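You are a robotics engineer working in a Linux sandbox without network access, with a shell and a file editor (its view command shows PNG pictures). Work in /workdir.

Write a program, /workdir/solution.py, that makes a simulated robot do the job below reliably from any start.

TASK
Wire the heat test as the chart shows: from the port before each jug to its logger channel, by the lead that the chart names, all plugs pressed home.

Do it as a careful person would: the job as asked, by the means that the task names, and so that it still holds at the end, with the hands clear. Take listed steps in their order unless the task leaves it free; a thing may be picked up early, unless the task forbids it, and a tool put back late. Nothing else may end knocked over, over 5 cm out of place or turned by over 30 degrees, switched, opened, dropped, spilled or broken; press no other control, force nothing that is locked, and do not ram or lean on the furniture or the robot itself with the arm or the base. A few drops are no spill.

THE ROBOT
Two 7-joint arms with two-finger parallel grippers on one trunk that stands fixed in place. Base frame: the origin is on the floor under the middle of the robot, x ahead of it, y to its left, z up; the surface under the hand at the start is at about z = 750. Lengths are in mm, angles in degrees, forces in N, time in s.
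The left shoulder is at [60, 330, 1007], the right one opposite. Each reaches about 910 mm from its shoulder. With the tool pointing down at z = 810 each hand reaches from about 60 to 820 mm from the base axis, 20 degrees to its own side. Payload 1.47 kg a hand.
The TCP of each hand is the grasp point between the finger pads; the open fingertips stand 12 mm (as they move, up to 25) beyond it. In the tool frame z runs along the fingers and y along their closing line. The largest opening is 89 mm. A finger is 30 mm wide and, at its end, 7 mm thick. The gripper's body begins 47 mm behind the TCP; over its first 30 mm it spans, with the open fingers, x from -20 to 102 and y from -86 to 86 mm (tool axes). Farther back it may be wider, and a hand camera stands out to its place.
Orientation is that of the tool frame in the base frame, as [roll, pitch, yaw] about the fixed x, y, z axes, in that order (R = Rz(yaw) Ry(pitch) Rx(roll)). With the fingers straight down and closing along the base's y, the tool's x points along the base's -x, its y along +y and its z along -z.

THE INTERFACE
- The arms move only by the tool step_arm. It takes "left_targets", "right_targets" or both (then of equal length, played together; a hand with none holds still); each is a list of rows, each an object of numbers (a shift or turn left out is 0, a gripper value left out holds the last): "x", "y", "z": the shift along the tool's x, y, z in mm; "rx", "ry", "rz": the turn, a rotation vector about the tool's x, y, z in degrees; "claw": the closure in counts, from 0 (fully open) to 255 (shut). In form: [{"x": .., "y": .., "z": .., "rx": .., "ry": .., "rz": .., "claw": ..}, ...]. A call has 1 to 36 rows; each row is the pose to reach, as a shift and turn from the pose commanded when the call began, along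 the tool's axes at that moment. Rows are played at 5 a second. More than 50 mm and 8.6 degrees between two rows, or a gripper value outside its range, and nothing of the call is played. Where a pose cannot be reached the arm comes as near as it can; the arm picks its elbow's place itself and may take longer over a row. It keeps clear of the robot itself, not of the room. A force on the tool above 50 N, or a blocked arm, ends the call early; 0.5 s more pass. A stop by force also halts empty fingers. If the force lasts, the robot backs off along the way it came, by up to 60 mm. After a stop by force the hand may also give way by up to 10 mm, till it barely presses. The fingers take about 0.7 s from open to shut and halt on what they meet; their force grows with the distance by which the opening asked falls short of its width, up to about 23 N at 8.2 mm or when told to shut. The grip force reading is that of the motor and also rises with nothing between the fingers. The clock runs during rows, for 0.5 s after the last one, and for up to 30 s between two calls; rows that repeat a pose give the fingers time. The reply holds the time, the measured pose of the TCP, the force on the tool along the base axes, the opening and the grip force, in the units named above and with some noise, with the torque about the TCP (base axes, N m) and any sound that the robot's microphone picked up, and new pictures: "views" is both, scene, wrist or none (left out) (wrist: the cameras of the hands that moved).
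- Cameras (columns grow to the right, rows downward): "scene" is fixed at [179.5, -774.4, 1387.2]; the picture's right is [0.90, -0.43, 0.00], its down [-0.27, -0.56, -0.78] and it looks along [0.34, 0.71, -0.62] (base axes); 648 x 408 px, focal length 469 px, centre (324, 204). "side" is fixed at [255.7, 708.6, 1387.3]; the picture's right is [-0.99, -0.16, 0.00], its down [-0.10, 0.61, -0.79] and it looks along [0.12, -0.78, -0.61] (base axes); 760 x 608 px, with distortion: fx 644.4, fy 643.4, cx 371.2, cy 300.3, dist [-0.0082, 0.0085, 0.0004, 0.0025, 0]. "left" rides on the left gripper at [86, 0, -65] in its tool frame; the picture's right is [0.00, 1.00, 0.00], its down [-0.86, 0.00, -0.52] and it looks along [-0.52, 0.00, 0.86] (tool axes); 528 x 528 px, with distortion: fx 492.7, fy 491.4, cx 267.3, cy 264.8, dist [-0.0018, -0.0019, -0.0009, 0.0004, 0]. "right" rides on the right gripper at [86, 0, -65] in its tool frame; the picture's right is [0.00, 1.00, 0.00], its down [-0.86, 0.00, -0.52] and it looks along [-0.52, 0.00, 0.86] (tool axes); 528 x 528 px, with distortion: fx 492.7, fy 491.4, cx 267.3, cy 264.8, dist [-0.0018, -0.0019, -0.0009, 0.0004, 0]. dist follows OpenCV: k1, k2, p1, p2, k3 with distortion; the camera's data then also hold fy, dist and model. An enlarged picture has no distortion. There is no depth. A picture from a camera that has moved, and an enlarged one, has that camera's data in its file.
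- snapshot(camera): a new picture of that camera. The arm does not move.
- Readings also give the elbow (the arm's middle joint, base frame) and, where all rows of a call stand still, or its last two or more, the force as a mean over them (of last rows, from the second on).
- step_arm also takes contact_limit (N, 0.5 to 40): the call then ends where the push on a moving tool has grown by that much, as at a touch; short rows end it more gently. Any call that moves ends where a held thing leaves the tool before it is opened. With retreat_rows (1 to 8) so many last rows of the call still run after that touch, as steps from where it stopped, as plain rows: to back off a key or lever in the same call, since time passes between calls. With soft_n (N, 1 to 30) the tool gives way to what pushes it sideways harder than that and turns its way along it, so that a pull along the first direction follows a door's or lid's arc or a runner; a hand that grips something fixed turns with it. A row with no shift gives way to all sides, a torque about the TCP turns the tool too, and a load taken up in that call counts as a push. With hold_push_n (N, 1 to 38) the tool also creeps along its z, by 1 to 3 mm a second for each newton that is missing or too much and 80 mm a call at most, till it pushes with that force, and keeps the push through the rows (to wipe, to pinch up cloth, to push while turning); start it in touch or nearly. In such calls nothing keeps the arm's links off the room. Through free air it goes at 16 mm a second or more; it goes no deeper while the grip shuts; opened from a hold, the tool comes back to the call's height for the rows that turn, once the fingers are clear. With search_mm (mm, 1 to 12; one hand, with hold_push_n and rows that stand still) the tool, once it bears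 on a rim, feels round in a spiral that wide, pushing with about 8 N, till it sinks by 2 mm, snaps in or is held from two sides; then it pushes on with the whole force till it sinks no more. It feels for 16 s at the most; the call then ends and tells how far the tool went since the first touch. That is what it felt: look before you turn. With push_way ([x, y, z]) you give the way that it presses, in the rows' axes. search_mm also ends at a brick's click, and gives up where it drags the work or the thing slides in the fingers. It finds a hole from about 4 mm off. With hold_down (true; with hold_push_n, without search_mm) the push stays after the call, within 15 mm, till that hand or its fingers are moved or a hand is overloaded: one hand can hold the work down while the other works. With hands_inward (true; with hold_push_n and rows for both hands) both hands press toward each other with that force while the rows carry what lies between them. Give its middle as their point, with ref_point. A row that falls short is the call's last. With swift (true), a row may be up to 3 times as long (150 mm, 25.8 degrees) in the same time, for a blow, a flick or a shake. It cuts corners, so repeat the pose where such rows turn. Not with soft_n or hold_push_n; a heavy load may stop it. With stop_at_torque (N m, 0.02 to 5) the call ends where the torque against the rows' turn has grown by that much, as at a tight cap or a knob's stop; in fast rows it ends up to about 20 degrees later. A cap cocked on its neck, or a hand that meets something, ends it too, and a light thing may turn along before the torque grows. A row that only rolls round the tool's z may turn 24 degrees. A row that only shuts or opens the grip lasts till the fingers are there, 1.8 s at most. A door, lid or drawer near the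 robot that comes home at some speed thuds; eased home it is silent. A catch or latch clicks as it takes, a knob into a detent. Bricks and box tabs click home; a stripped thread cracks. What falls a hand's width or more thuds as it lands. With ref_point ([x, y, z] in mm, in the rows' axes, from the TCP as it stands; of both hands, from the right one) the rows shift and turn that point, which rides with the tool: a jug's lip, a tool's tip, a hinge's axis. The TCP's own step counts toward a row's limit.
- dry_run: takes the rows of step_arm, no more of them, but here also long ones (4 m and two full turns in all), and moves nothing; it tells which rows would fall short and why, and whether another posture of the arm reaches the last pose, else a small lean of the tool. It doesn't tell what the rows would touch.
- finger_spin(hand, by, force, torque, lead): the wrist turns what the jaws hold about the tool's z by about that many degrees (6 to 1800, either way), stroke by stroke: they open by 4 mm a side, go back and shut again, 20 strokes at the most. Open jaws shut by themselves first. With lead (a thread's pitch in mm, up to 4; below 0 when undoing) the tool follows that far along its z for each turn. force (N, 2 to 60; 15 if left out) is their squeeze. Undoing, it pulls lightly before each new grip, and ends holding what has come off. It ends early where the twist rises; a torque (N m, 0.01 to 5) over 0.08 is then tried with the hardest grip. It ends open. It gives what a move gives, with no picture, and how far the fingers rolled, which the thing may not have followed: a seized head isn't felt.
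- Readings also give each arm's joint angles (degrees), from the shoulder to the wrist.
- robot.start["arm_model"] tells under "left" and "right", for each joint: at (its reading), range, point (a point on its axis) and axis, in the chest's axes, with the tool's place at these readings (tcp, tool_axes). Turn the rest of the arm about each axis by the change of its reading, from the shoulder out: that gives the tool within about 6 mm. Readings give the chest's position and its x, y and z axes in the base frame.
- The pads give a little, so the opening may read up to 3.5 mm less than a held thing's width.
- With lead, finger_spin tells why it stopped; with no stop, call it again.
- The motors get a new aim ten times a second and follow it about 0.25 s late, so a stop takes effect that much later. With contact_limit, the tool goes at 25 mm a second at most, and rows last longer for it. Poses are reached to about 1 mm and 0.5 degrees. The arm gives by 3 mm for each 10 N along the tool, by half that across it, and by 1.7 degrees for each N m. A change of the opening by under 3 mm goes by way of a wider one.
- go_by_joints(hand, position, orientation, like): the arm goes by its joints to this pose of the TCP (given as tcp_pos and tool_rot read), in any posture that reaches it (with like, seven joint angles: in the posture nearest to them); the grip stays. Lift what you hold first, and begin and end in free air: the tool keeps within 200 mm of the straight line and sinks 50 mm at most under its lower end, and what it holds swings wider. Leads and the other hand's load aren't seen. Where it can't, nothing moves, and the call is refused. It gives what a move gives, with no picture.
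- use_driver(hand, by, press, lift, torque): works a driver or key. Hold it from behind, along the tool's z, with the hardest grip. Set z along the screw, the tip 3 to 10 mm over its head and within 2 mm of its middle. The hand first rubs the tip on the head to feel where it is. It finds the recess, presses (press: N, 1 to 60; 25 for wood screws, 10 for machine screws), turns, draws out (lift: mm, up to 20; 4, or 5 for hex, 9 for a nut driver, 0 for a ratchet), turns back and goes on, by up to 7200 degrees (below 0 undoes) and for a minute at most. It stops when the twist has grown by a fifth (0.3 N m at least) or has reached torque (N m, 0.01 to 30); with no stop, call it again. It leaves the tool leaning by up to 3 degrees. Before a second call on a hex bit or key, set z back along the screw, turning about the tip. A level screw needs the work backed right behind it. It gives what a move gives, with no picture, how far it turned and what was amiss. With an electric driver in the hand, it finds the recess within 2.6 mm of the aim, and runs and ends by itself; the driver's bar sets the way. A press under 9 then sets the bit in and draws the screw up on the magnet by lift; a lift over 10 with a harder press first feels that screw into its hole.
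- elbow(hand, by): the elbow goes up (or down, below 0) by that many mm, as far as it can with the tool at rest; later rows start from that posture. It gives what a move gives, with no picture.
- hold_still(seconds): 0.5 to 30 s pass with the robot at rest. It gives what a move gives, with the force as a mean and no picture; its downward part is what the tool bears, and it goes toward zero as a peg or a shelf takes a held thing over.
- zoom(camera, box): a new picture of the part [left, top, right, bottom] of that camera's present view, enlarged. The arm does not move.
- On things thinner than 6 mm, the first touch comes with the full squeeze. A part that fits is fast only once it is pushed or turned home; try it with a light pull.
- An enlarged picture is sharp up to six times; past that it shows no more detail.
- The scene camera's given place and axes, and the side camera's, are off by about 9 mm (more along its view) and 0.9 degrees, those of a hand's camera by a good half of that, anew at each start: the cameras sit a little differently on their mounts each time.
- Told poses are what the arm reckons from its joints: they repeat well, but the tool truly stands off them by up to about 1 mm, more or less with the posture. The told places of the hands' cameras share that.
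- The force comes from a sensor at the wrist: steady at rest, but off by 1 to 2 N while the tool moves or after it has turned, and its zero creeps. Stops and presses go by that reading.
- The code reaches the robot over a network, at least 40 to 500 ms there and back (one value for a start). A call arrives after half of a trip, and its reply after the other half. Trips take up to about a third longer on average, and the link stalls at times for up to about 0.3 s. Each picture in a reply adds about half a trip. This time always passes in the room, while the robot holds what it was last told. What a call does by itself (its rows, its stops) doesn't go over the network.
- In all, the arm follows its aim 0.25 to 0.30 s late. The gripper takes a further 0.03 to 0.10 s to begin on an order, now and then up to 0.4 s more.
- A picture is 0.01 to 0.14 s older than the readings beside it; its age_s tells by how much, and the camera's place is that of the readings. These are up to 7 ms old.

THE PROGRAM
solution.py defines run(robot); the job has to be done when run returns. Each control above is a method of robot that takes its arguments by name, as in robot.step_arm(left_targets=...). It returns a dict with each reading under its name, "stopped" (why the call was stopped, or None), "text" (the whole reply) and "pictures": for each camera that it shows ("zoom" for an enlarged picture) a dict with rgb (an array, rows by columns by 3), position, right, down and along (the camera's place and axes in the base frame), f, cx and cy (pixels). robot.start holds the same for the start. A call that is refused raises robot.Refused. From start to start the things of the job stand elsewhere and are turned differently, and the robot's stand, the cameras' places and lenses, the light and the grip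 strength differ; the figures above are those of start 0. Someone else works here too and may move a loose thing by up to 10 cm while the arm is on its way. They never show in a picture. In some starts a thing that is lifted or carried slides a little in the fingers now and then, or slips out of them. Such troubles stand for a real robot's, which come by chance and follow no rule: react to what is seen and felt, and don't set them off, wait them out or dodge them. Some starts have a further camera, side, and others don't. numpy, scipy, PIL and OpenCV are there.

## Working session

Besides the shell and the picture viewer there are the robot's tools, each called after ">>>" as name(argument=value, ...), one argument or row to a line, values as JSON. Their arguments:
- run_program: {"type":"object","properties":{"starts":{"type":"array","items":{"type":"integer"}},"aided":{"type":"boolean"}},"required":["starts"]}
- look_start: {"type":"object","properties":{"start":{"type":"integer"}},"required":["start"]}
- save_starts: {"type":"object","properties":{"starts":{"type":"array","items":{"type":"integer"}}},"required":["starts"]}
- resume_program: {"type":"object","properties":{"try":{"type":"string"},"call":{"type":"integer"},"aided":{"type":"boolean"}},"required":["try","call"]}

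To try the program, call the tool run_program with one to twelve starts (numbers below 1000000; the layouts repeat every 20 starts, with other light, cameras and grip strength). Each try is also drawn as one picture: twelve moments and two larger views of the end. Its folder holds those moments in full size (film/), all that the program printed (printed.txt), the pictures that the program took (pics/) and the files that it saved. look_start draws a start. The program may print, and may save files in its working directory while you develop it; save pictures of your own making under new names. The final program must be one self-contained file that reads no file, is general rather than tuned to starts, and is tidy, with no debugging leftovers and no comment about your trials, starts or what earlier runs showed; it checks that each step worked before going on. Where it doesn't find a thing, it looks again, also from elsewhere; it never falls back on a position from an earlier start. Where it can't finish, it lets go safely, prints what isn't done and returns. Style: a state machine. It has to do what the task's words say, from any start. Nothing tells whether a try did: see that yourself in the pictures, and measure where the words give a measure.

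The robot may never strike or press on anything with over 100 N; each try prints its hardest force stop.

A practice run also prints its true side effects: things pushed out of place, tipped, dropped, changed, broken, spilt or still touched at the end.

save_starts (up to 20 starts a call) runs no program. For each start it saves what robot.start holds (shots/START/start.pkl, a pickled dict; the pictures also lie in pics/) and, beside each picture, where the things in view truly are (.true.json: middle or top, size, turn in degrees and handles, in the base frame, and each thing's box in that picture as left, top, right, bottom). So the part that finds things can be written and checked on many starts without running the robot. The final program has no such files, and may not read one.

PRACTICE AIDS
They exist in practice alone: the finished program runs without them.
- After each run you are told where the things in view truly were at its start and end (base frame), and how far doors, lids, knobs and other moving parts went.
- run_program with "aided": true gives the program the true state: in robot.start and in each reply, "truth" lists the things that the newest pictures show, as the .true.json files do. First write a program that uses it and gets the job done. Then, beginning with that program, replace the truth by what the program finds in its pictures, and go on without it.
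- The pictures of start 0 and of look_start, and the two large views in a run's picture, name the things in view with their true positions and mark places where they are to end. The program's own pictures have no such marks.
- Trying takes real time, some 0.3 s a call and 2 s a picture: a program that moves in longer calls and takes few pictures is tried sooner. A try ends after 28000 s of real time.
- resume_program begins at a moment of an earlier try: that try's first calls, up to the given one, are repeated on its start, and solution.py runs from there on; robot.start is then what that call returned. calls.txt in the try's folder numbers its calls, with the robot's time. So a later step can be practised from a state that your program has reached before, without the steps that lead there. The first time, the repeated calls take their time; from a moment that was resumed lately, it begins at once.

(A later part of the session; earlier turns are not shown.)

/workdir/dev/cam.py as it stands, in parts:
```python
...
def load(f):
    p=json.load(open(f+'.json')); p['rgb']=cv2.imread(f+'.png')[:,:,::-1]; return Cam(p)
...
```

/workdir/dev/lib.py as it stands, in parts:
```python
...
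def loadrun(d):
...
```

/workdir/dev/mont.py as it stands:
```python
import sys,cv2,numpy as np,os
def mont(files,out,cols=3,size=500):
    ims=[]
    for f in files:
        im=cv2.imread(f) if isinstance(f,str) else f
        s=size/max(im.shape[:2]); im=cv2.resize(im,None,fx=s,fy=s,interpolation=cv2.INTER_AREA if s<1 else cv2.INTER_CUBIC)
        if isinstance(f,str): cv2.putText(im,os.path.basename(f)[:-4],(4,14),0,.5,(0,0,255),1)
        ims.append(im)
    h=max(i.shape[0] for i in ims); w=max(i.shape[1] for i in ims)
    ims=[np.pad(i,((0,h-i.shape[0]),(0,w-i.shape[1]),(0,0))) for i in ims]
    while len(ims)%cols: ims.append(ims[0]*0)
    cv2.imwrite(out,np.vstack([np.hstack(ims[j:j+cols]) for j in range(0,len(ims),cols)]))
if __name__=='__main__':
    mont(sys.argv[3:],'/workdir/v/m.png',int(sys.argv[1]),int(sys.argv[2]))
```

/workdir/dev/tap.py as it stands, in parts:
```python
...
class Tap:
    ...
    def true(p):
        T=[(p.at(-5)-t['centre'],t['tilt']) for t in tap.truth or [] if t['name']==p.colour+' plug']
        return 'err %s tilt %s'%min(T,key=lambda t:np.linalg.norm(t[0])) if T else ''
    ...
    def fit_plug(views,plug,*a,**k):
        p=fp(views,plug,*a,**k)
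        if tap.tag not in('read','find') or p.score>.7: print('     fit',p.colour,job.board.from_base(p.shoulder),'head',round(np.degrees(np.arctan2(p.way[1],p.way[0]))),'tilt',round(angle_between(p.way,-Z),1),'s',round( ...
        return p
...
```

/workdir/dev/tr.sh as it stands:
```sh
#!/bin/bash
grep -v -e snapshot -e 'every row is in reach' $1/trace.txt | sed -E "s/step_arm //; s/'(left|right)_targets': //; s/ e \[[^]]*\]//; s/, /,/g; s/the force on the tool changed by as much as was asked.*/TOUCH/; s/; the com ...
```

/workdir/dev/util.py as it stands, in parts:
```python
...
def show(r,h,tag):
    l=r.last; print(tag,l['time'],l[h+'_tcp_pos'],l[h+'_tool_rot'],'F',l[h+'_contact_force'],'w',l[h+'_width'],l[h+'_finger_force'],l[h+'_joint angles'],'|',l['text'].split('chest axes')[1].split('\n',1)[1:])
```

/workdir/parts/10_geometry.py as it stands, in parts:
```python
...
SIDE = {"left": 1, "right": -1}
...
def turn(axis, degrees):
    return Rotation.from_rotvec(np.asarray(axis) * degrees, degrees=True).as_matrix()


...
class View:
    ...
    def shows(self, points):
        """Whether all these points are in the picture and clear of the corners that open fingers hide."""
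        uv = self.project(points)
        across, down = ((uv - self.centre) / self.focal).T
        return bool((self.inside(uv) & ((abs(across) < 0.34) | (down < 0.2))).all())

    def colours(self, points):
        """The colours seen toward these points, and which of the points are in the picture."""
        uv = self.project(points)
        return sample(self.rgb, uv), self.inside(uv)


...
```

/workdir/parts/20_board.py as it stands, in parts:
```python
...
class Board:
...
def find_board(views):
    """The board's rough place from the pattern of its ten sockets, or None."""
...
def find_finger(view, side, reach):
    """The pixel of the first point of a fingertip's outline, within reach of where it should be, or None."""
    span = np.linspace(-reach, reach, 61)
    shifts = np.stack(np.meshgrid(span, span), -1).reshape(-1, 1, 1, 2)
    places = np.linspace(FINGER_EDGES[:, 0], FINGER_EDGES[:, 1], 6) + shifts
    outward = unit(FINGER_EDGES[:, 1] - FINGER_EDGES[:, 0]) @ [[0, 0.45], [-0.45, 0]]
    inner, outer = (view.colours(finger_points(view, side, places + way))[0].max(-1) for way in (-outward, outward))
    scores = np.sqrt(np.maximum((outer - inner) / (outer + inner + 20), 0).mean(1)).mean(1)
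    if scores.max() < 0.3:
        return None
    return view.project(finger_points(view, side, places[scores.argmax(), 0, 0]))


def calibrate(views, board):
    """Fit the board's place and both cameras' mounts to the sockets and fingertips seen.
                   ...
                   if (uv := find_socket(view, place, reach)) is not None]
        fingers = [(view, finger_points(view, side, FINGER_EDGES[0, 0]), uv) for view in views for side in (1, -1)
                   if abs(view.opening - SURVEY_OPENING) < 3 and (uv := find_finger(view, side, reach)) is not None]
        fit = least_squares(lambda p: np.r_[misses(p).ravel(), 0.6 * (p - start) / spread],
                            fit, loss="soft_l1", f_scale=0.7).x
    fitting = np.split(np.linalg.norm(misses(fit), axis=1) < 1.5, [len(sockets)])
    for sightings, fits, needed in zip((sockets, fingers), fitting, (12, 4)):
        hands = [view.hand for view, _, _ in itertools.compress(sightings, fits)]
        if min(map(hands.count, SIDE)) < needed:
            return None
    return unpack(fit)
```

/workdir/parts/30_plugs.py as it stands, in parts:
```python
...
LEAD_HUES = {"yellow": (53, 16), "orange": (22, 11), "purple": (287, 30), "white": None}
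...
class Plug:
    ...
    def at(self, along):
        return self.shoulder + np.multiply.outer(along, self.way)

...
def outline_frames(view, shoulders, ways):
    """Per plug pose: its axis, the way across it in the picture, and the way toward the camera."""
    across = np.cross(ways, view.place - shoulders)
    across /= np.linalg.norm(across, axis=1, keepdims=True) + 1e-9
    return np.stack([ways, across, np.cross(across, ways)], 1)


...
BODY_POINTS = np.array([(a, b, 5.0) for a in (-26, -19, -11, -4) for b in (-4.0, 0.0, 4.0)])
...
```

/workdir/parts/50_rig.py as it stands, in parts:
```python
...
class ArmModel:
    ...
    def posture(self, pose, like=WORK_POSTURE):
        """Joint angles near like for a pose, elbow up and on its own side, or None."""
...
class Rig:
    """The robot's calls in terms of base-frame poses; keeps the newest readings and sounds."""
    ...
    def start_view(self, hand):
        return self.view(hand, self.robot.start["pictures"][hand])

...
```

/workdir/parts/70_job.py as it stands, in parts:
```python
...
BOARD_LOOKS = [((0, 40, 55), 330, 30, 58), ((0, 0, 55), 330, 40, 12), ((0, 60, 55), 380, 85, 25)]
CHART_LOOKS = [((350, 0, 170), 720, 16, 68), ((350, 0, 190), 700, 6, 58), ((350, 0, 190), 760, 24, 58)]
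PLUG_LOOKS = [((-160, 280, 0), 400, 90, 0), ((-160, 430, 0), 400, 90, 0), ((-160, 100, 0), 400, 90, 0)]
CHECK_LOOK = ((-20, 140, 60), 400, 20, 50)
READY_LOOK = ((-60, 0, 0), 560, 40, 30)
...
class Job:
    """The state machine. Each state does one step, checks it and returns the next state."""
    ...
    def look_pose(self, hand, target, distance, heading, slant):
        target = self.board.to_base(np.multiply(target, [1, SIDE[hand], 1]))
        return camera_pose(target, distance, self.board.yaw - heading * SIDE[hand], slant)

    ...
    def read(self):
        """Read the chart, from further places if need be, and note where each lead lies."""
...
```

View /workdir/runs/009_start14/film.png

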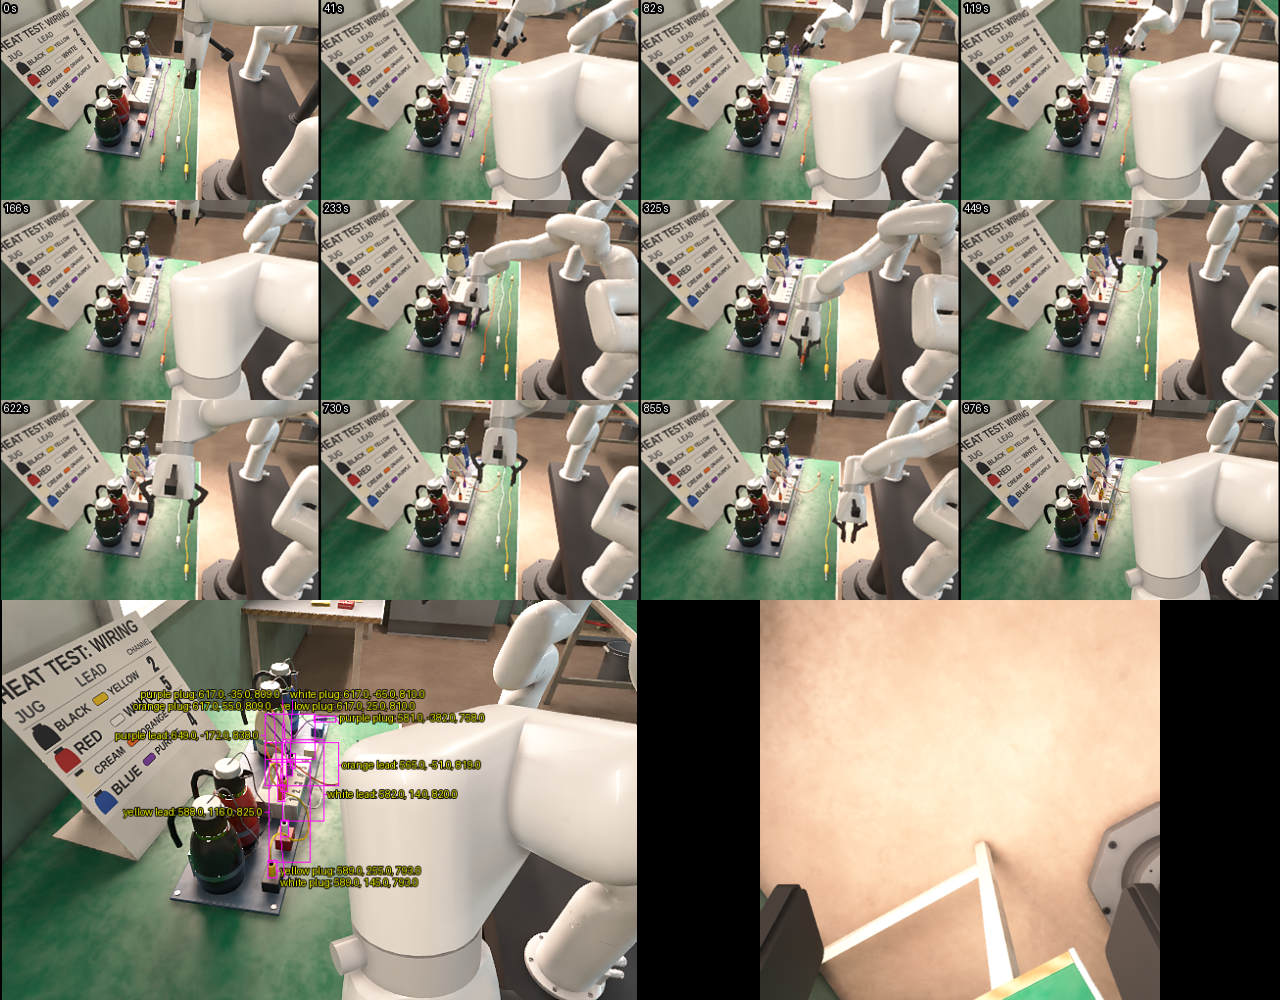

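```bash
cd /workdir; dev/tr.sh runs/009_start14 330 | sed -E 's/ q \[[^]]*\]//' | grep -v TOUCH | grep -B6 "stopped" | cut -c1-250; for s in 9 14 5 12; do echo start $s; dev/tr.sh runs/009_start$s 330 | awk '/^== /{st=$2} st=="align"&&/fit/&&!f{f=1; sub(/.*tilt [0-9.]+ s/,"s"); a=$0} st=="align"&&/mouth/{f=0; m=$0} st=="enter"&&/limit.: 5/{n++; e=$0} st=="press"&&/F \[/{k++; l=$0; match($0,/F \[[^]]*\]/); split(substr($0,RSTART+3,RLENGTH-4),F,","); fz=fz" "int(F[3])} /^== release/{match(e,/t [0-9.]+ \[[^]]*\]/); p=substr(e,RSTART,RLENGTH); match(e,/F \[[^]]*\]/); ff=substr(e,RSTART,RLENGTH); match(l,/ \[[^]]*\]/); print $3,$4,a,m,"pokes",n,p,ff,"end",substr(l,RSTART,RLENGTH),"fz",fz; n=0;k=0;fz=""}' | sed -E 's/ +/ /g; s/moved \[[^]]*\] //; s/ t [0-9.]+//'; done
```

```text
     fit white [-176.9 -298.8    8.3] head 82 tilt 91.1 s 0.89 moved [-0.8  0.   0.8] err [ 1.3 21.3 -0.3] tilt 90
     fit white [-225.5 -177.4    8.1] head 93 tilt 91.2 s 0.95 moved [3.6 1.2 0.6] err [-46.6 142.4  -0.5] tilt 90
     fit white [ -43.6 -297.     7.7] head 71 tilt 89.6 s 0.72 moved [-0.   0.8  0.2] err [133.7  23.5  -0.8] tilt 90
     fit white [ -51.  -312.4    7.3] head 113 tilt 88.6 s 0.73 moved [ 1.3  0.5 -0.2] err [129.9   8.3  -1.1] tilt 90
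     fit orange [-150.5 -231.4    7.4] head -92 tilt 88.8 s 0.76 moved [ 2.1 -0.7 -0.1] err [ 0.5 -0.3 -1.1] tilt 90
== approach purple right 9 
93 right {8} t 149.3 [568.2,-260.5,890.6] [179.1,-40.1,-123.4] F [-0.5,-0.9,0.4] w 22.8 ['stops so far: 1,the hardest at 50 N','stopped in row 7 (right hand): the force on the tool passed its limit at 50 N (the readings are from after the stop)']
--
     fit white [-178.2 -298.7    8. ] head 84 tilt 90.7 s 0.9 moved [-2.1  0.1  0.5] err [ 0.2 21.3 -0.6] tilt 90
     fit white [-225.5 -177.3    7.5] head 93 tilt 91.3 s 0.99 moved [3.6 1.4 0. ] err [-46.5 142.6  -1.1] tilt 90
     fit white [ -42.9 -296.7    7.1] head 70 tilt 88.9 s 0.73 moved [ 0.7  1.1 -0.4] err [134.3  23.9  -1.4] tilt 90
     fit white [-226.3 -205.7    6.1] head -92 tilt 85.0 s 0.84 moved [-1.7 -1.3 -1.4] err [-47.3 124.1  -2. ] tilt 90
     fit orange [-150.2 -231.3    7.2] head -92 tilt 88.7 s 0.77 moved [ 2.4 -0.7 -0.3] err [ 0.7 -0.3 -1.2] tilt 90
== approach purple right 9 
115 right {8} t 178.1 [567.2,-259.4,890.8] [179.1,-40.4,-123.9] F [-3.6,-0.4,3.2] w 23.1 ['stops so far: 2,the hardest at 50 N','stopped in row 8 (right hand): the force on the tool passed its limit at 50 N (the readings are from after the stop)']
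start 9
purple right s 0.88 err [ 0.3 0.9 -0.3] tilt 1 mouth [0.2 0.2 0.5] held [-7.4 -0.5 21.3] 44.7 pokes 1 [422.1,-255.3,845.7] F [-0.5,0.0,-0.1] end [421.8,-255.6,820.4] fz 0 4 3 8 15 10 10 14 7
purple left s 0.84 err [ 0.7 -1.8 0.8] tilt 0 mouth [-0.2 -1.6 1.3] held [-9.1 0.1 21.5] 44.9 pokes 1 [449.1,25.0,861.9] F [0.9,0.1,-0.6] end [449.2,25.0,839.0] fz 0 4 2 6 11 8 9 5
orange right s 1.02 err [0.8 0.5 0. ] tilt 1 mouth [ 0.1 -0. 0.1] held [-7.9 -0.5 21. ] 45.2 pokes 1 [421.0,-145.3,845.7] F [-0.1,-0.3,0.0] end [420.8,-146.0,819.7] fz 0 4 3 7 17 10 9 19 2
orange left s 1.01 err [ 0.4 -0.7 1. ] tilt 1 mouth [ 0. -1.3 1.3] held [-8.8 0.2 21.1] 44.9 pokes 1 [449.5,114.9,862.0] F [-0.2,-0.4,0.2] end [449.7,114.5,838.9] fz 0 4 2 7 10 9 9 7
white left s 0.68 err [ 1.3 -0.8 1. ] tilt 1 mouth [ 0.4 -1.1 1.6] held [-8.3 -0. 21.9] 44.8 pokes 1 [421.5,205.4,847.8] F [0.2,0.3,0.0] end [421.7,205.3,823.9] fz 0 3 3 9 10 10 9 7
white right s 0.68 err [-0.4 0.8 -0.5] tilt 1 mouth [-0. 0.1 0. ] held [-7.3 0.1 20.6] 44.8 pokes 1 [450.5,-24.9,862.4] F [0.2,-2.1,-0.8] end [449.6,-26.1,836.4] fz 0 5 5 9 15 11 11 13 7
yellow left s 0.96 err [1.2 0. 1.2] tilt 1 mouth [ 0.5 -0.6 1.3] held [-8.8 0.2 21.3] 45.0 pokes 1 [421.5,315.2,846.2] F [0.7,0.0,0.1] end [421.2,315.7,822.0] fz 0 2 2 9 9 9 9 5
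yellow right s 1.06 err [ 1.2 -0.1 0. ] tilt 1 mouth [ 0.2 -0. 0.3] held [-8.2 -0.4 21.3] 45.2 pokes 1 [449.3,64.4,861.8] F [-0.4,-0.2,0.0] end [449.3,63.8,837.3] fz 1 4 3 6 11 12 11 13 8
start 14
purple left s 0.82 err [-0.8 -0.3 0.2] tilt 1 mouth [-0.5 -1.6 0.7] held [-7.8 0.5 21.7] 44.9 pokes 8 [598.3,-24.5,861.5] F [0.5,-2.2,-0.6] end [598.8,-24.7,838.0] fz 0 2 2 6 10 9 8 11 8
orange left s 1.02 err [-0.2 -0.6 0.4] tilt 2 mouth [-0.2 -1.4 1. ] held [-7.5 0.5 22.3] 45.3 pokes 1 [599.3,65.5,863.1] F [0.5,0.0,-0.2] end [599.7,66.0,838.4] fz 0 3 2 5 9 13 10 9 7
white left s 0.54 err [0.4 0.1 0.1] tilt 2 mouth [-0.1 -1.2 0.9] held [-7.9 0.5 21.3] 45.0 pokes 1 [571.1,155.2,845.7] F [1.1,-1.8,0.4] end [571.6,155.6,821.5] fz 1 3 3 7 11 12 11 12 8
white right s 0.57 err [ 1.9 1.5 -1.2] tilt 0 mouth [ 0.7 -0.2 0.9] held [-8.4 0.2 21.8] 44.9 pokes 3 [597.8,-75.8,861.6] F [0.0,2.3,0.2] end [598.9,-75.3,839.4] fz 1 2 3 7 11 9 8 5
yellow left s 0.99 err [-0.4 -0.6 -0. ] tilt 2 mouth [ 0. -1. 0.9] held [-7.6 -0.2 21.7] 45.1 pokes 1 [571.7,266.3,846.3] F [-0.2,0.0,0.0] end [571.8,266.5,821.6] fz 0 4 2 6 11 10 10 13 9
yellow right s 0.82 err [ 2.8 0.4 -1.4] tilt 4 mouth [ 0.8 -1.1 0.2] held [-10.4 0.3 23.4] 39.0 pokes 1 [596.7,12.0,857.5] F [-0.5,0.2,-0.4] end [597.4,12.7,835.6] fz 1 5 3 7 11 9 9 7
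start 5
purple right s 0.88 err [-1.5 -1.2 0.3] tilt 1 mouth [-0.6 0.1 -0.8] held [-9.7 0.3 17.4] 45.1 pokes 1 [422.0,-305.9,842.2] F [-1.8,-1.0,0.1] end [421.4,-306.1,819.5] fz 1 2 2 8 11 10 11 5
purple left s 0.72 err [-0.8 0.1 0.1] tilt 1 mouth [-0.2 0.9 -1.2] held [-9.1 -0.3 19.7] 44.9 pokes 1 [449.5,-23.3,860.1] F [1.2,-1.1,0.6] end [449.9,-23.7,837.4] fz 1 3 3 8 12 9 9 7
orange right s 1.04 err [0.2 0.1 0.2] tilt 4 mouth [-0.6 0.1 -0.9] held [-10.7 -0. 18.2] 45.3 pokes 1 [422.7,-195.1,842.5] F [1.8,1.7,0.5] end [421.5,-195.6,818.6] fz 2 3 6 11 11 10 13 6
orange left s 1.0 err [-0.8 0.5 -0.4] tilt 0 mouth [-0.4 0.7 -1.4] held [-9. 0. 19.] 44.8 pokes 1 [449.1,66.2,858.6] F [-0.2,0.1,-0.2] end [449.3,66.3,835.6] fz 2 2 4 9 9 9 11 6
yellow left s 0.91 err [-0.5 0.4 -0.9] tilt 1 mouth [-0.5 0.5 -1.3] held [-9.6 -0.9 19.5] 44.9 pokes 1 [421.1,266.8,843.3] F [1.4,-1.7,0.1] end [421.4,266.7,819.7] fz 1 2 3 8 9 9 10 6
yellow right s 0.98 err [-0.8 -0.1 0.3] tilt 1 mouth [-0.4 -0.7 -1.2] held [-9.6 0. 19. ] 45.2 pokes 1 [448.9,13.9,857.9] F [-0.2,0.5,0.1] end [449.3,14.1,835.0] fz 2 3 3 7 9 9 9 7
white left s 0.61 err [-1.5 0.3 -0.3] tilt 1 mouth [-0.3 0.6 -1.1] held [-8.3 -0.5 19.9] 45.2 pokes 1 [421.6,157.0,845.1] F [0.0,0.2,-0.2] end [421.2,156.9,821.1] fz 1 2 4 11 18 10 9 3
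white right s 0.6 err [-1.9 -0.5 0.4] tilt 1 mouth [-0.8 0. -1.1] held [-9.8 0.5 17.3] 45.2 pokes 3 [448.9,-76.1,858.3] F [2.3,1.5,0.6] end [448.9,-76.0,834.1] fz 1 2 4 9 8 8 10 6
start 12
orange right s 0.93 err [-1.2 -0.2 1. ] tilt 1 mouth [ 0. -0.1 -0.1] held [-9. 0.1 18.8] 45.0 pokes 1 [472.6,-94.9,844.9] F [-1.7,-0.3,0.1] end [471.9,-95.2,820.0] fz 0 5 4 8 13 11 10 16 8
orange left s 1.02 err [-2.6 0.9 -0.6] tilt 2 mouth [-0.8 0.1 -1.3] held [-8.4 -0.1 18.9] 45.1 pokes 1 [499.3,165.5,859.5] F [0.1,-1.9,0.6] end [498.5,165.4,836.6] fz 2 3 4 11 17 10 10 6
purple right s 0.75 err [-0.9 0. 0.5] tilt 1 mouth [0. 0. 0.] held [-9.3 0.1 17.9] 45.1 pokes 1 [472.8,-205.2,843.1] F [-0.1,-0.5,-0.2] end [472.7,-205.3,820.1] fz 1 2 4 11 12 11 12 5
purple left s 0.85 err [-1.3 0.7 -0.1] tilt 1 mouth [-0.6 0.6 -1.6] held [-9.3 -0. 19.7] 45.2 pokes 1 [499.1,77.0,859.3] F [0.0,0.0,0.1] end [499.5,77.2,836.4] fz 1 3 3 8 10 10 10 6
white left s 0.62 err [-1.6 0.3 0.4] tilt 4 mouth [-0.8 -0.1 -1.2] held [-10.5 -0.4 23.1] 45.2 pokes 1 [468.0,258.7,844.8] F [0.4,-0.1,-0.1] end [466.3,258.9,821.3] fz 3 6 5 12 16 19 10 14 8
white right s 0.47 err [-0.4 -0.3 0.4] tilt 1 mouth [ 0.3 -0.1 0.4] held [-9.9 -0.1 18.1] 44.9 pokes 1 [500.7,24.8,859.6] F [-0.4,0.0,-0.3] end [499.9,25.1,835.5] fz 0 4 3 7 11 12 12 12 9
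yellow left s 1.05 err [-3.5 1.2 -0.2] tilt 1 mouth [-0.9 -0.4 -1.1] held [-7.7 0.4 18.5] 44.9 pokes 1 [471.2,364.5,844.0] F [-1.8,-0.7,0.1] end [470.3,365.2,821.7] fz 1 5 4 9 12 10 9 7
yellow right s 0.94 err [-1.8 -1.1 -0.7] tilt 1 mouth [-0.4 -0.7 -1.2] held [-8.4 0.1 18.1] 44.8 pokes 3 [498.5,113.6,859.1] F [1.4,0.8,0.0] end [498.8,114.0,836.8] fz 1 3 3 6 11 8 9 8
```

```bash
cd /workdir; cat > dev/show.py <<'E'
exec(open('/workdir/dev/lib.py').read())
# show.py cols size run:idx,idx run:idx ...
ims=[]
for a in sys.argv[3:]:
    d,I=a.split(':'); log,ex=loadrun('runs/'+d)
    for i in I.split(','):
        E=[(int(i),log[int(i)])] if i.lstrip('-').isdigit() else [(k,e) for k,e in enumerate(log) if e['tag']==i]
        for k,e in E:
            im=list(e['pictures'].values())[0]['rgb'][:,:,::-1].astype(np.uint8).copy(); cv2.putText(im,f"{d[4:]} {k} {e['tag']} {e.get('colour')}",(4,18),0,.6,(0,0,255),2); ims.append(im)
mont(ims,'v/m.png',int(sys.argv[1]),int(sys.argv[2]))
E
python3 dev/show.py 3 528 009_start14:9,10,12,13,14,-1
```

```text
(no output)
```

View /workdir/v/m.png

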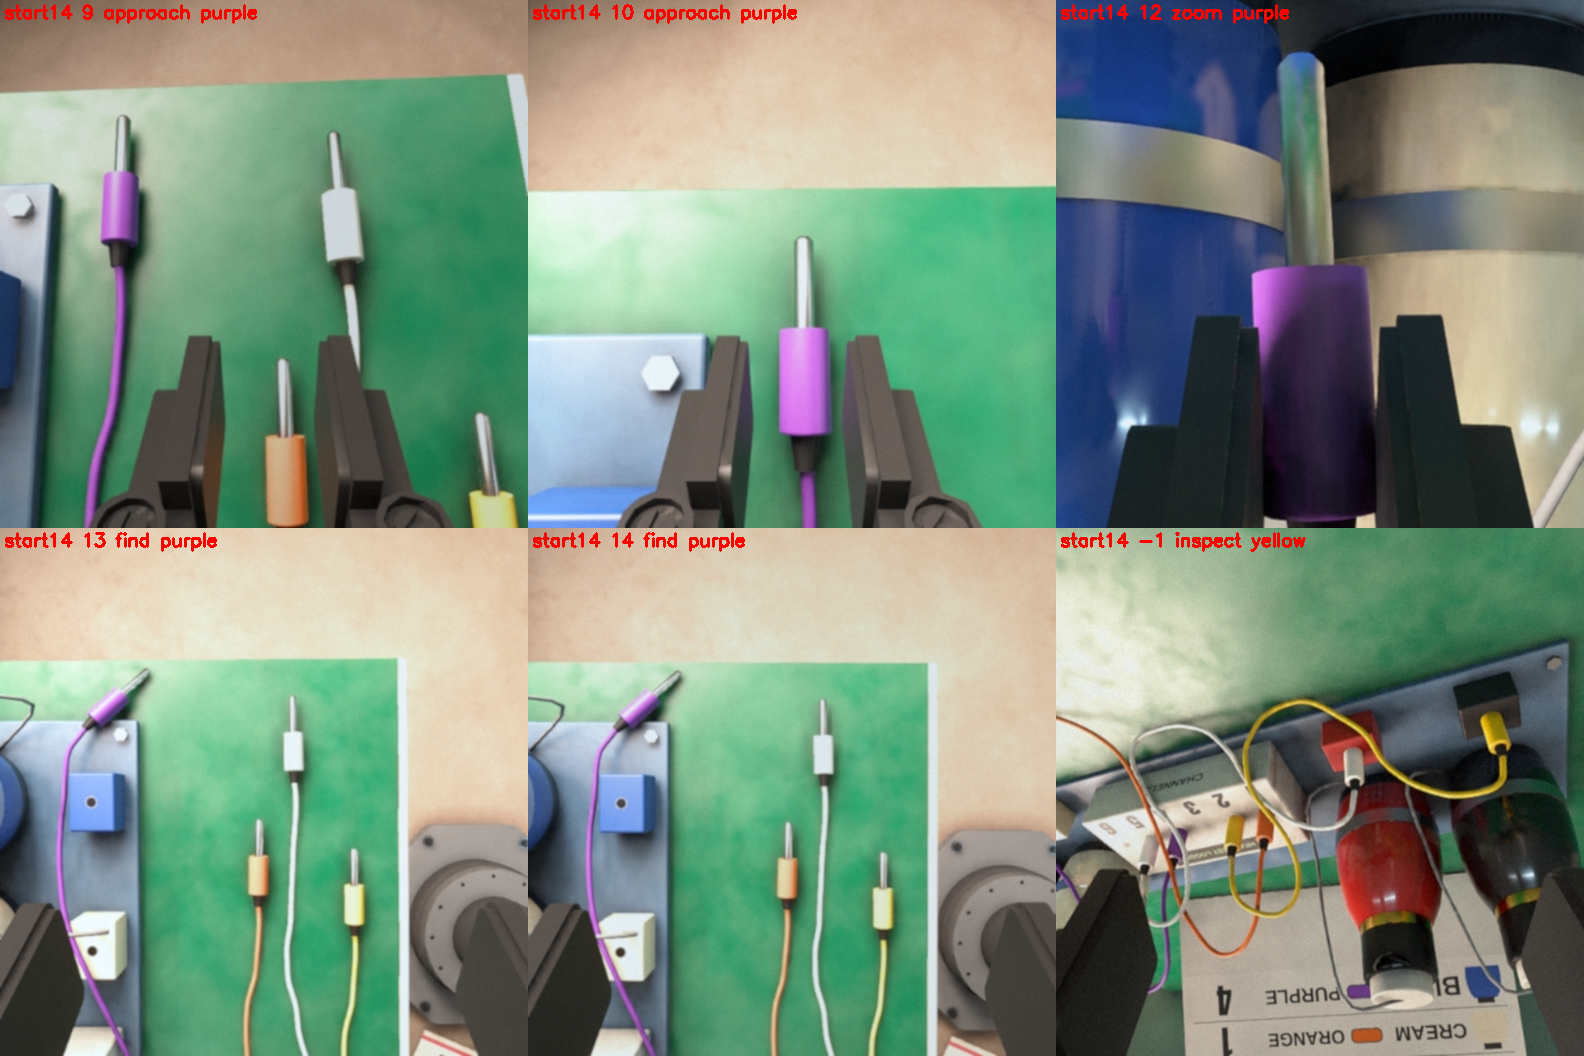

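```bash
cd /workdir; ls shots/0/pics; cat > dev/sets.py <<'E'
def lying_sets(runs,shots=True):
    out=[]
    def plugs(T):
        P=[]
        for t in T or []:
            if 'plug' in t['name'] and t['centre'][2]<762:
                w=turn(Z,t['yaw']+90)@X; w=w*np.sign(w[1])*np.sign(t['centre'][1]-20)
                P.append(Plug(t['name'].split()[0],np.array(t['centre'])+5*w+.5*Z,w))
        return P
    for s in range(20 if shots else 0):
        class R: start=pickle.load(open(f'/workdir/shots/{s}/start.pkl','rb'))
        rig=Rig(R)
        for h in SIDE:
            j=json.load(open(glob.glob(f'/workdir/shots/{s}/pics/*{h}*.true.json')[0])); j=j if isinstance(j,list) else j['things']
            out.append((f'shot{s}{h}',rig.start_view(h),plugs(j),None))
    for d in runs:
        log,ex=loadrun(d); n=0
        for k,e in enumerate(log):
            if e['tag'] in('find','plugs') and n<9:
                n+=1; out.append((f'{d[5:]}:{k}',e['view'],plugs(e['truth']),Board(*ex['board'])))
    return out
E
cat > dev/a1.py <<'E'
exec(open('dev/lib.py').read()); exec(open('dev/sets.py').read())
import matplotlib; matplotlib.use('Agg'); import matplotlib.pyplot as plt
fig,ax=plt.subplots(2,1,figsize=(12,9))
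for name,v,P,b in lying_sets(sorted(glob.glob('runs/00[89]*'))):
    for p in P:
        if not v.shows(p.at([-60,40])): continue
        if b is None:
            p=fit_plug([v],p,np.diag([7,7,1]),[3*Z])
            if p.score<.6: print(name,p.colour,p.score); continue
        F=outline_frames(v,p.shoulder[None],p.way[None])[0]
        rgb=v.colours(p.shoulder+BODY_POINTS[3:9]@F)[0]
        hsv=cv2.cvtColor(rgb[None],cv2.COLOR_RGB2HSV)[0]
        c={'white':'k','yellow':'y'}.get(p.colour,p.colour)
        ax[0].plot((hsv[:,0]+120)%360-120,hsv[:,1],'.',c=c,ms=2); ax[1].plot(hsv[:,2],hsv[:,1],'.',c=c,ms=2)
ax[0].set_xticks(range(-120,241,15)); ax[0].grid(); ax[1].grid(); plt.tight_layout(); plt.savefig('v/m.png',dpi=90)
E
python3 dev/a1.py
```

```text
000_left.json
000_left.png
000_left.true.json
000_right.json
000_right.png
000_right.true.json
000_scene.json
000_scene.png
000_scene.true.json
000_side.json
000_side.png
000_side.true.jsonTraceback (most recent call last):
  File "/workdir/dev/a1.py", line 2, in <module>
    import matplotlib; matplotlib.use('Agg'); import matplotlib.pyplot as plt
    ^^^^^^^^^^^^^^^^^
ModuleNotFoundError: No module named 'matplotlib'
```

```bash
cd /workdir; cat > dev/a1.py <<'E'
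exec(open('dev/lib.py').read()); exec(open('dev/sets.py').read())
D={c:[] for c in LEAD_HUES}
for name,v,P,b in lying_sets(sorted(glob.glob('runs/00[89]*'))):
    for p in P:
        if not v.shows(p.at([-60,40])): continue
        if b is None:
            p=fit_plug([v],p,np.diag([7,7,1]),[3*Z])
            if p.score<.6: print(name,p.colour,p.score); continue
        F=outline_frames(v,p.shoulder[None],p.way[None])[0]
        rgb=v.colours(p.shoulder+BODY_POINTS[3:9]@F)[0]
        D[p.colour].append(cv2.cvtColor(rgb[None],cv2.COLOR_RGB2HSV)[0])
np.set_printoptions(precision=2)
for c,d in D.items():
    d=np.array(d); print(c,len(d))
    for k,n in enumerate('hsv'): print('  ',n,np.percentile(d[...,k],[.3,2,10,50,90,98,99.7]),' plug medians',np.percentile(np.median(d[...,k],1),[0,3,50,97,100]))
E
python3 dev/a1.py
```

```text
shot4right yellow 0.31054273325457404
yellow 72
   h [35.67 41.74 44.05 51.71 77.97 84.79 94.01]  plug medians [41.94 42.7  53.92 79.45 81.2 ]
   s [0.07 0.1  0.14 0.63 0.79 0.89 0.92]  plug medians [0.13 0.14 0.6  0.85 0.89]
   v [151.02 201.52 220.96 251.73 255.   255.   255.  ]  plug medians [206.18 214.75 253.97 255.   255.  ]
orange 55
   h [17.95 19.15 20.26 23.51 40.86 52.59 54.79]  plug medians [19.83 20.09 24.12 41.29 41.49]
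   s [0.22 0.22 0.29 0.67 0.79 0.84 0.87]  plug medians [0.28 0.29 0.66 0.8  0.81]
   v [147.04 200.57 212.3  246.04 255.   255.   255.  ]  plug medians [204.08 206.24 252.03 255.   255.  ]
purple 58
   h [261.43 270.78 276.91 288.57 296.04 301.1  308.38]  plug medians [277.02 277.8  288.54 299.58 305.75]
   s [0.11 0.12 0.4  0.51 0.55 0.56 0.58]  plug medians [0.37 0.37 0.51 0.55 0.56]
   v [ 86.47 102.6  137.84 186.58 239.37 254.29 255.  ]  plug medians [129.23 144.99 189.72 250.25 254.56]
white 68
   h [  0.     0.    23.14  60.   201.92 300.   334.4 ]  plug medians [  7.5   24.34  60.   200.75 208.96]
   s [0.   0.   0.   0.04 0.13 0.18 0.21]  plug medians [0.   0.   0.02 0.13 0.15]
   v [165.39 213.63 229.72 252.83 255.   255.   255.  ]  plug medians [217.28 225.95 254.25 255.   255.  ]
```

```bash
cd /workdir; dev/tr.sh runs/009_start12 200 | sed -E 's/ q \[[^]]*\]//' | head -22 | cut -c1-150; cat > dev/a1.py <<'E'
exec(open('dev/lib.py').read())
exec(open('parts/20_board.py').read().replace("        if min(map(hands","        print(len(sightings),list(map(hands.count, SIDE)),end=' ')\n        if 0 and min(map(hands").replace("    if scores.max() < 0.3:","    if reach==3: print(round(float(scores.max()),2),shifts[scores.argmax()].ravel(),end=' ')\n    if scores.max() < 0.3:"))
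for s in (12,5,9,14):
    log,ex=loadrun(f'runs/009_start{s}')
    V=ex['views0']+[e['view'] for e in log if e['tag']=='survey' and e['n']<37 and e['view'].opening<50]
    print('\n',s,len(V),calibrate(V,find_board(ex['views0'])))
E
python3 dev/a1.py
```

```text
== survey None None None 
1 go_by_joints right {} t 7.6 [363.5,-651.3,1051.9] [-179.9,-21.1,-119.8] F [-0.8,-1.9,-0.6] w 88.8 ['heard: rip']
2 go_by_joints left {} t 14.3 [328.1,233.3,1188.8] [-180.0,36.7,163.8] F [-0.6,-0.2,-0.1] w 88.8 ['heard: rip,rip']
4 left {2} t 15.8 [328.0,233.3,1189.8] [180.0,36.7,164.3] F [-0.5,-0.1,-0.1] w 88.8 
6 go_by_joints left {} t 17.9 [365.3,206.1,960.6] [179.9,26.8,150.2] F [-0.7,-0.1,0.0] w 88.8 
8 left {2} t 19.9 [365.2,206.0,960.5] [179.9,26.8,149.8] F [-0.5,0.0,0.1] w 44.7 
11 left {8} t 23.1 [509.8,84.6,1038.1] [-179.9,-19.4,139.7] F [-0.5,-0.2,0.1] w 44.7 
14 left {8} t 26.3 [508.5,220.8,1074.8] [179.9,-5.9,95.3] F [-1.3,0.2,0.3] w 44.7 
16 go_by_joints left {} t 28.6 [355.2,319.2,1049.6] [-180.0,-31.0,89.9] F [-1.3,0.3,0.3] w 44.7 
18 left {2} t 30.2 [356.9,319.1,1049.7] [-179.8,-31.1,89.9] F [-1.0,0.4,0.5] w 44.7 
20 go_by_joints left {} t 32.5 [363.2,651.9,1051.6] [-179.9,-21.3,119.8] F [-0.9,0.0,0.2] w 44.7 
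21 go_by_joints right {} t 35.2 [327.3,-74.9,1189.2] [-179.7,37.0,-164.0] F [-0.1,-0.5,0.9] w 88.8 
23 right {2} t 36.7 [328.6,-74.9,1189.4] [179.6,36.5,-164.3] F [-0.1,-0.4,0.8] w 88.8 
25 go_by_joints right {} t 38.9 [366.0,-47.5,960.3] [-179.9,26.7,-149.8] F [-0.3,-0.9,0.7] w 88.8 
27 right {2} t 40.4 [364.8,-48.8,960.8] [-179.9,26.8,-149.9] F [-0.3,-0.6,0.5] w 44.7 
29 dry_run right {4} right hand would fall short: row 4 (row 4: the arm is stretched; short by 16.0 mm and 4.0 degrees; no clear posture reaches the l
31 right {10} t 44.4 [509.3,-63.7,1075.5] [179.9,-6.2,-95.1] F [-0.7,-2.3,-0.6] w 44.7 
33 go_by_joints right {} t 46.9 [355.8,-160.8,1049.6] [-179.8,-31.4,-89.9] F [-1.0,-2.4,-0.7] w 44.7 
35 right {2} t 48.5 [356.0,-161.1,1050.7] [179.9,-30.9,-90.3] F [-1.2,-2.5,-1.1] w 44.7 
== survey None right None 
37 go_by_joints right {} t 57.8 [364.2,-650.1,1052.2] [-179.8,-21.2,-120.1] F [-0.8,-1.9,-0.8] w 44.7 
38 go_by_joints left {} t 60.1 [328.9,233.8,1188.9] [179.9,36.6,164.1] F [-0.5,0.0,-0.1] w 44.7 
0.75 [-0.1 -0.2] 0.76 [ 0.2 -0.2] 0.55 [0.  0.1] 0.56 [0.3 0.1] 0.63 [-0.1  0. ] 0.62 [ 0.3 -0.1] 0.5 [0. 0.] 0.29 [3.  0.2] 0.69 [0.4 0. ] 0.8 [ 0.  -0.4] 0.55 [0.5 0.2] 0.51 [ 0.2 -0.2] 0.24 [0.4 0.4] 0.52 [ 0.3 -0.2] 54 [33, 10] 12 [7, 5] 
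 12 9 (Board(origin=array([516.8,  80.6, 750.2]), yaw=np.float64(0.1427604133480921)), {'left': array([ 0.9, -3.3, -3.6, -0.5,  0.4,  0.3]), 'right': array([ 0.6, -2.8, -3.4, -1. , -0.4, -0.1])})
0.84 [-0.1  0.1] 0.8 [0.3 0. ] 0.65 [0.1 0.2] 0.73 [0.4 0.1] 0.8 [0.  0.1] 0.76 [0.4 0.1] 0.6 [0.  0.1] 0.36 [ 0.3 -0.3] 0.61 [ 0.3 -0.2] 0.7 [ 0.1 -0.4] 0.44 [0.5 0.6] 0.53 [ 0.1 -0.3] 0.48 [ 0.2 -0.4] 0.44 [ 0.1 -0.3] 55 [25, 28] 14 [8, 6] 
 5 9 (Board(origin=array([467.2, -20. , 750.4]), yaw=np.float64(0.12303199470930568)), {'left': array([-2. , -2.6, -0.7, -0.8,  0. , -0.5]), 'right': array([ -0.2,   0.5, -10.6,  -0.3,  -0.5,  -0.5])})
0.81 [-0.3  0.2] 0.75 [-0.5  0. ] 0.63 [-0.2  0.3] 0.67 [-0.4  0. ] 0.7 [-0.1  0.3] 0.7 [-0.5  0. ] 0.61 [-0.2  0.3] 0.35 [-0.7 -0.1] 0.77 [-0.2 -0.1] 0.83 [0.1 0.1] 0.68 [-0.1  0. ] 0.57 [0.2 0.2] 0.49 [0. 0.] 0.46 [0.2 0.3] 55 [31, 22] 14 [8, 6] 
 9 9 (Board(origin=array([467. ,  30.3, 749.4]), yaw=np.float64(-0.05142037122763269)), {'left': array([ 0.4, -1.7,  7.4,  0.6, -0.6, -0.5]), 'right': array([ 1.7, -0.4, -0.5,  0.1, -0.2,  0.5])})
0.62 [0. 0.] 0.59 [-0.1 -0.5] 0.61 [ 0.3 -0.2] 0.6 [ 0.1 -0.5] 0.48 [0.2 0.1] 0.53 [-0.1  1.3] 0.66 [-0.3 -0.4] 0.74 [-0.9 -0.2] 0.49 [-0.2 -0.2] 0.5 [-0.8  0. ] 0.44 [-0.2 -0.2] 0.52 [-0.8  0.1] 40 [15, 24] 12 [6, 6] 
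 14 8 (Board(origin=array([617.2, -18.6, 748.5]), yaw=np.float64(0.1443063081925893)), {'left': array([-3.4,  5.9, -4.1,  0.1,  0. ,  0.1]), 'right': array([-2.1, -2.3, -0.3,  0. ,  0.1,  0.4])})
```

```bash
cd /workdir; cat > dev/a1.py <<'E'
exec(open('dev/lib.py').read())
if not os.path.exists('dev/boards.pkl'):
    B=[]
    for s in range(20):
        class R: start=pickle.load(open(f'/workdir/shots/{s}/start.pkl','rb'))
        rig=Rig(R); B.append(find_board([rig.start_view(h) for h in SIDE]).origin)
    pickle.dump(B,open('dev/boards.pkl','wb'))
B=pickle.load(open('dev/boards.pkl','rb')); print([(s,int(b[0]),int(b[1])) for s,b in enumerate(B)])
class R: start=pickle.load(open(f'/workdir/shots/0/start.pkl','rb'))
job=Job(R)
C=[(467,-120),(467,80),(567,-120),(567,80),(617,-120),(617,-20),(617,80)]
for look in BOARD_LOOKS+[((0,60,55),300,40,25),((0,60,55),280,50,20),((0,100,55),330,85,25)]+CHART_LOOKS+PLUG_LOOKS+[((-160, 280, 0), 400, 90, 15),((-160, 280, 0), 400, 90, -15),((-160, 100, 0), 400, 90, 15),((-160, 430, 0), 400, 90, -15),((-40,100,20),380,30,30),((-40,300,20),380,10,30),((-100,200,30),380,20,55),CHECK_LOOK,READY_LOOK]:
    out=''
    for c in C:
        job.board=Board(np.array([*c,750.]),0)
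        out+=' '+''.join('.' if job.rig.arms[h].posture(job.look_pose(h,*look)) is not None else h[0] for h in SIDE)
    print(out,look,job.look_pose('left',*look).place-job.board.origin)
E
python3 dev/a1.py
```

```text
[(0, 472, -67), (1, 617, 29), (2, 528, -18), (3, 562, -115), (4, 570, -22), (5, 468, -17), (6, 516, -70), (7, 468, 84), (8, 470, -20), (9, 469, 32), (10, 614, -71), (11, 616, -18), (12, 516, 79), (13, 563, 36), (14, 615, -15), (15, 521, 80), (16, 620, -21), (17, 465, -124), (18, 570, -77), (19, 561, -20)]
 .. .. .. .. .. .. .. ((0, 40, 55), 330, 30, 58) [-150.5  126.9  210.6]
 l. .. l. .r lr lr lr ((0, 0, 55), 330, 40, 12) [ -6.7   5.6 288.1]
 .. .. .. .. l. .. .. ((0, 60, 55), 380, 85, 25) [ -7.2 141.8 325.5]
 .. .. .. .. .. .. .. ((0, 60, 55), 300, 40, 25) [-37.   91.1 253. ]
 .. .. .. .. l. .. .. ((0, 60, 55), 280, 50, 20) [-15.4  78.4 237.6]
 .. .. .. .. .. .. .. ((0, 100, 55), 330, 85, 25) [ -5.3 160.8 280.2]
 .. .. .. .. .. .. .. ((350, 0, 170), 720, 16, 68) [-188.1  154.3  439.2]
 .. .. .. .. .. .. .. ((350, 0, 190), 700, 6, 58) [-134.9   51.   541.7]
 .. .. .. .. .. .. .. ((350, 0, 190), 760, 24, 58) [-141.9  219.   573.5]
 .. .. .. .. .. .. .. ((-160, 280, 0), 400, 90, 0) [-160.   240.1  299.9]
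 .. .. .. .. .. .. .. ((-160, 430, 0), 400, 90, 0) [-160.   390.1  299.9]
 .. .. .. .. .. .. .. ((-160, 100, 0), 400, 90, 0) [-160.    60.1  299.9]
 .. .. .. .. .. .. .. ((-160, 280, 0), 400, 90, 15) [-160.   319.1  300. ]
 .. .. .. .. .. .. .. ((-160, 280, 0), 400, 90, -15) [-160.   163.9  279.3]
 .. .. .. .. .. .. .. ((-160, 100, 0), 400, 90, 15) [-160.   139.1  300. ]
 .. .. .. .. .. .. .. ((-160, 430, 0), 400, 90, -15) [-160.   313.9  279.3]
 .. .. .. .. .. .. .. ((-40, 100, 20), 380, 30, 30) [-131.3  152.7  282.3]
 .. .. .. .. .. .. .. ((-40, 300, 20), 380, 10, 30) [-143.8  318.3  282.3]
 .r lr .. .. .. .. .. ((-100, 200, 30), 380, 20, 55) [-293.9  270.6  223.2]
 .. .. .. .. .. .. .. ((-20, 140, 60), 400, 20, 50) [-211.8  209.8  283.3]
 .. .. .. .. .. .. .. ((-60, 0, 0), 560, 40, 30) [-209.7  125.6  418.2]
```

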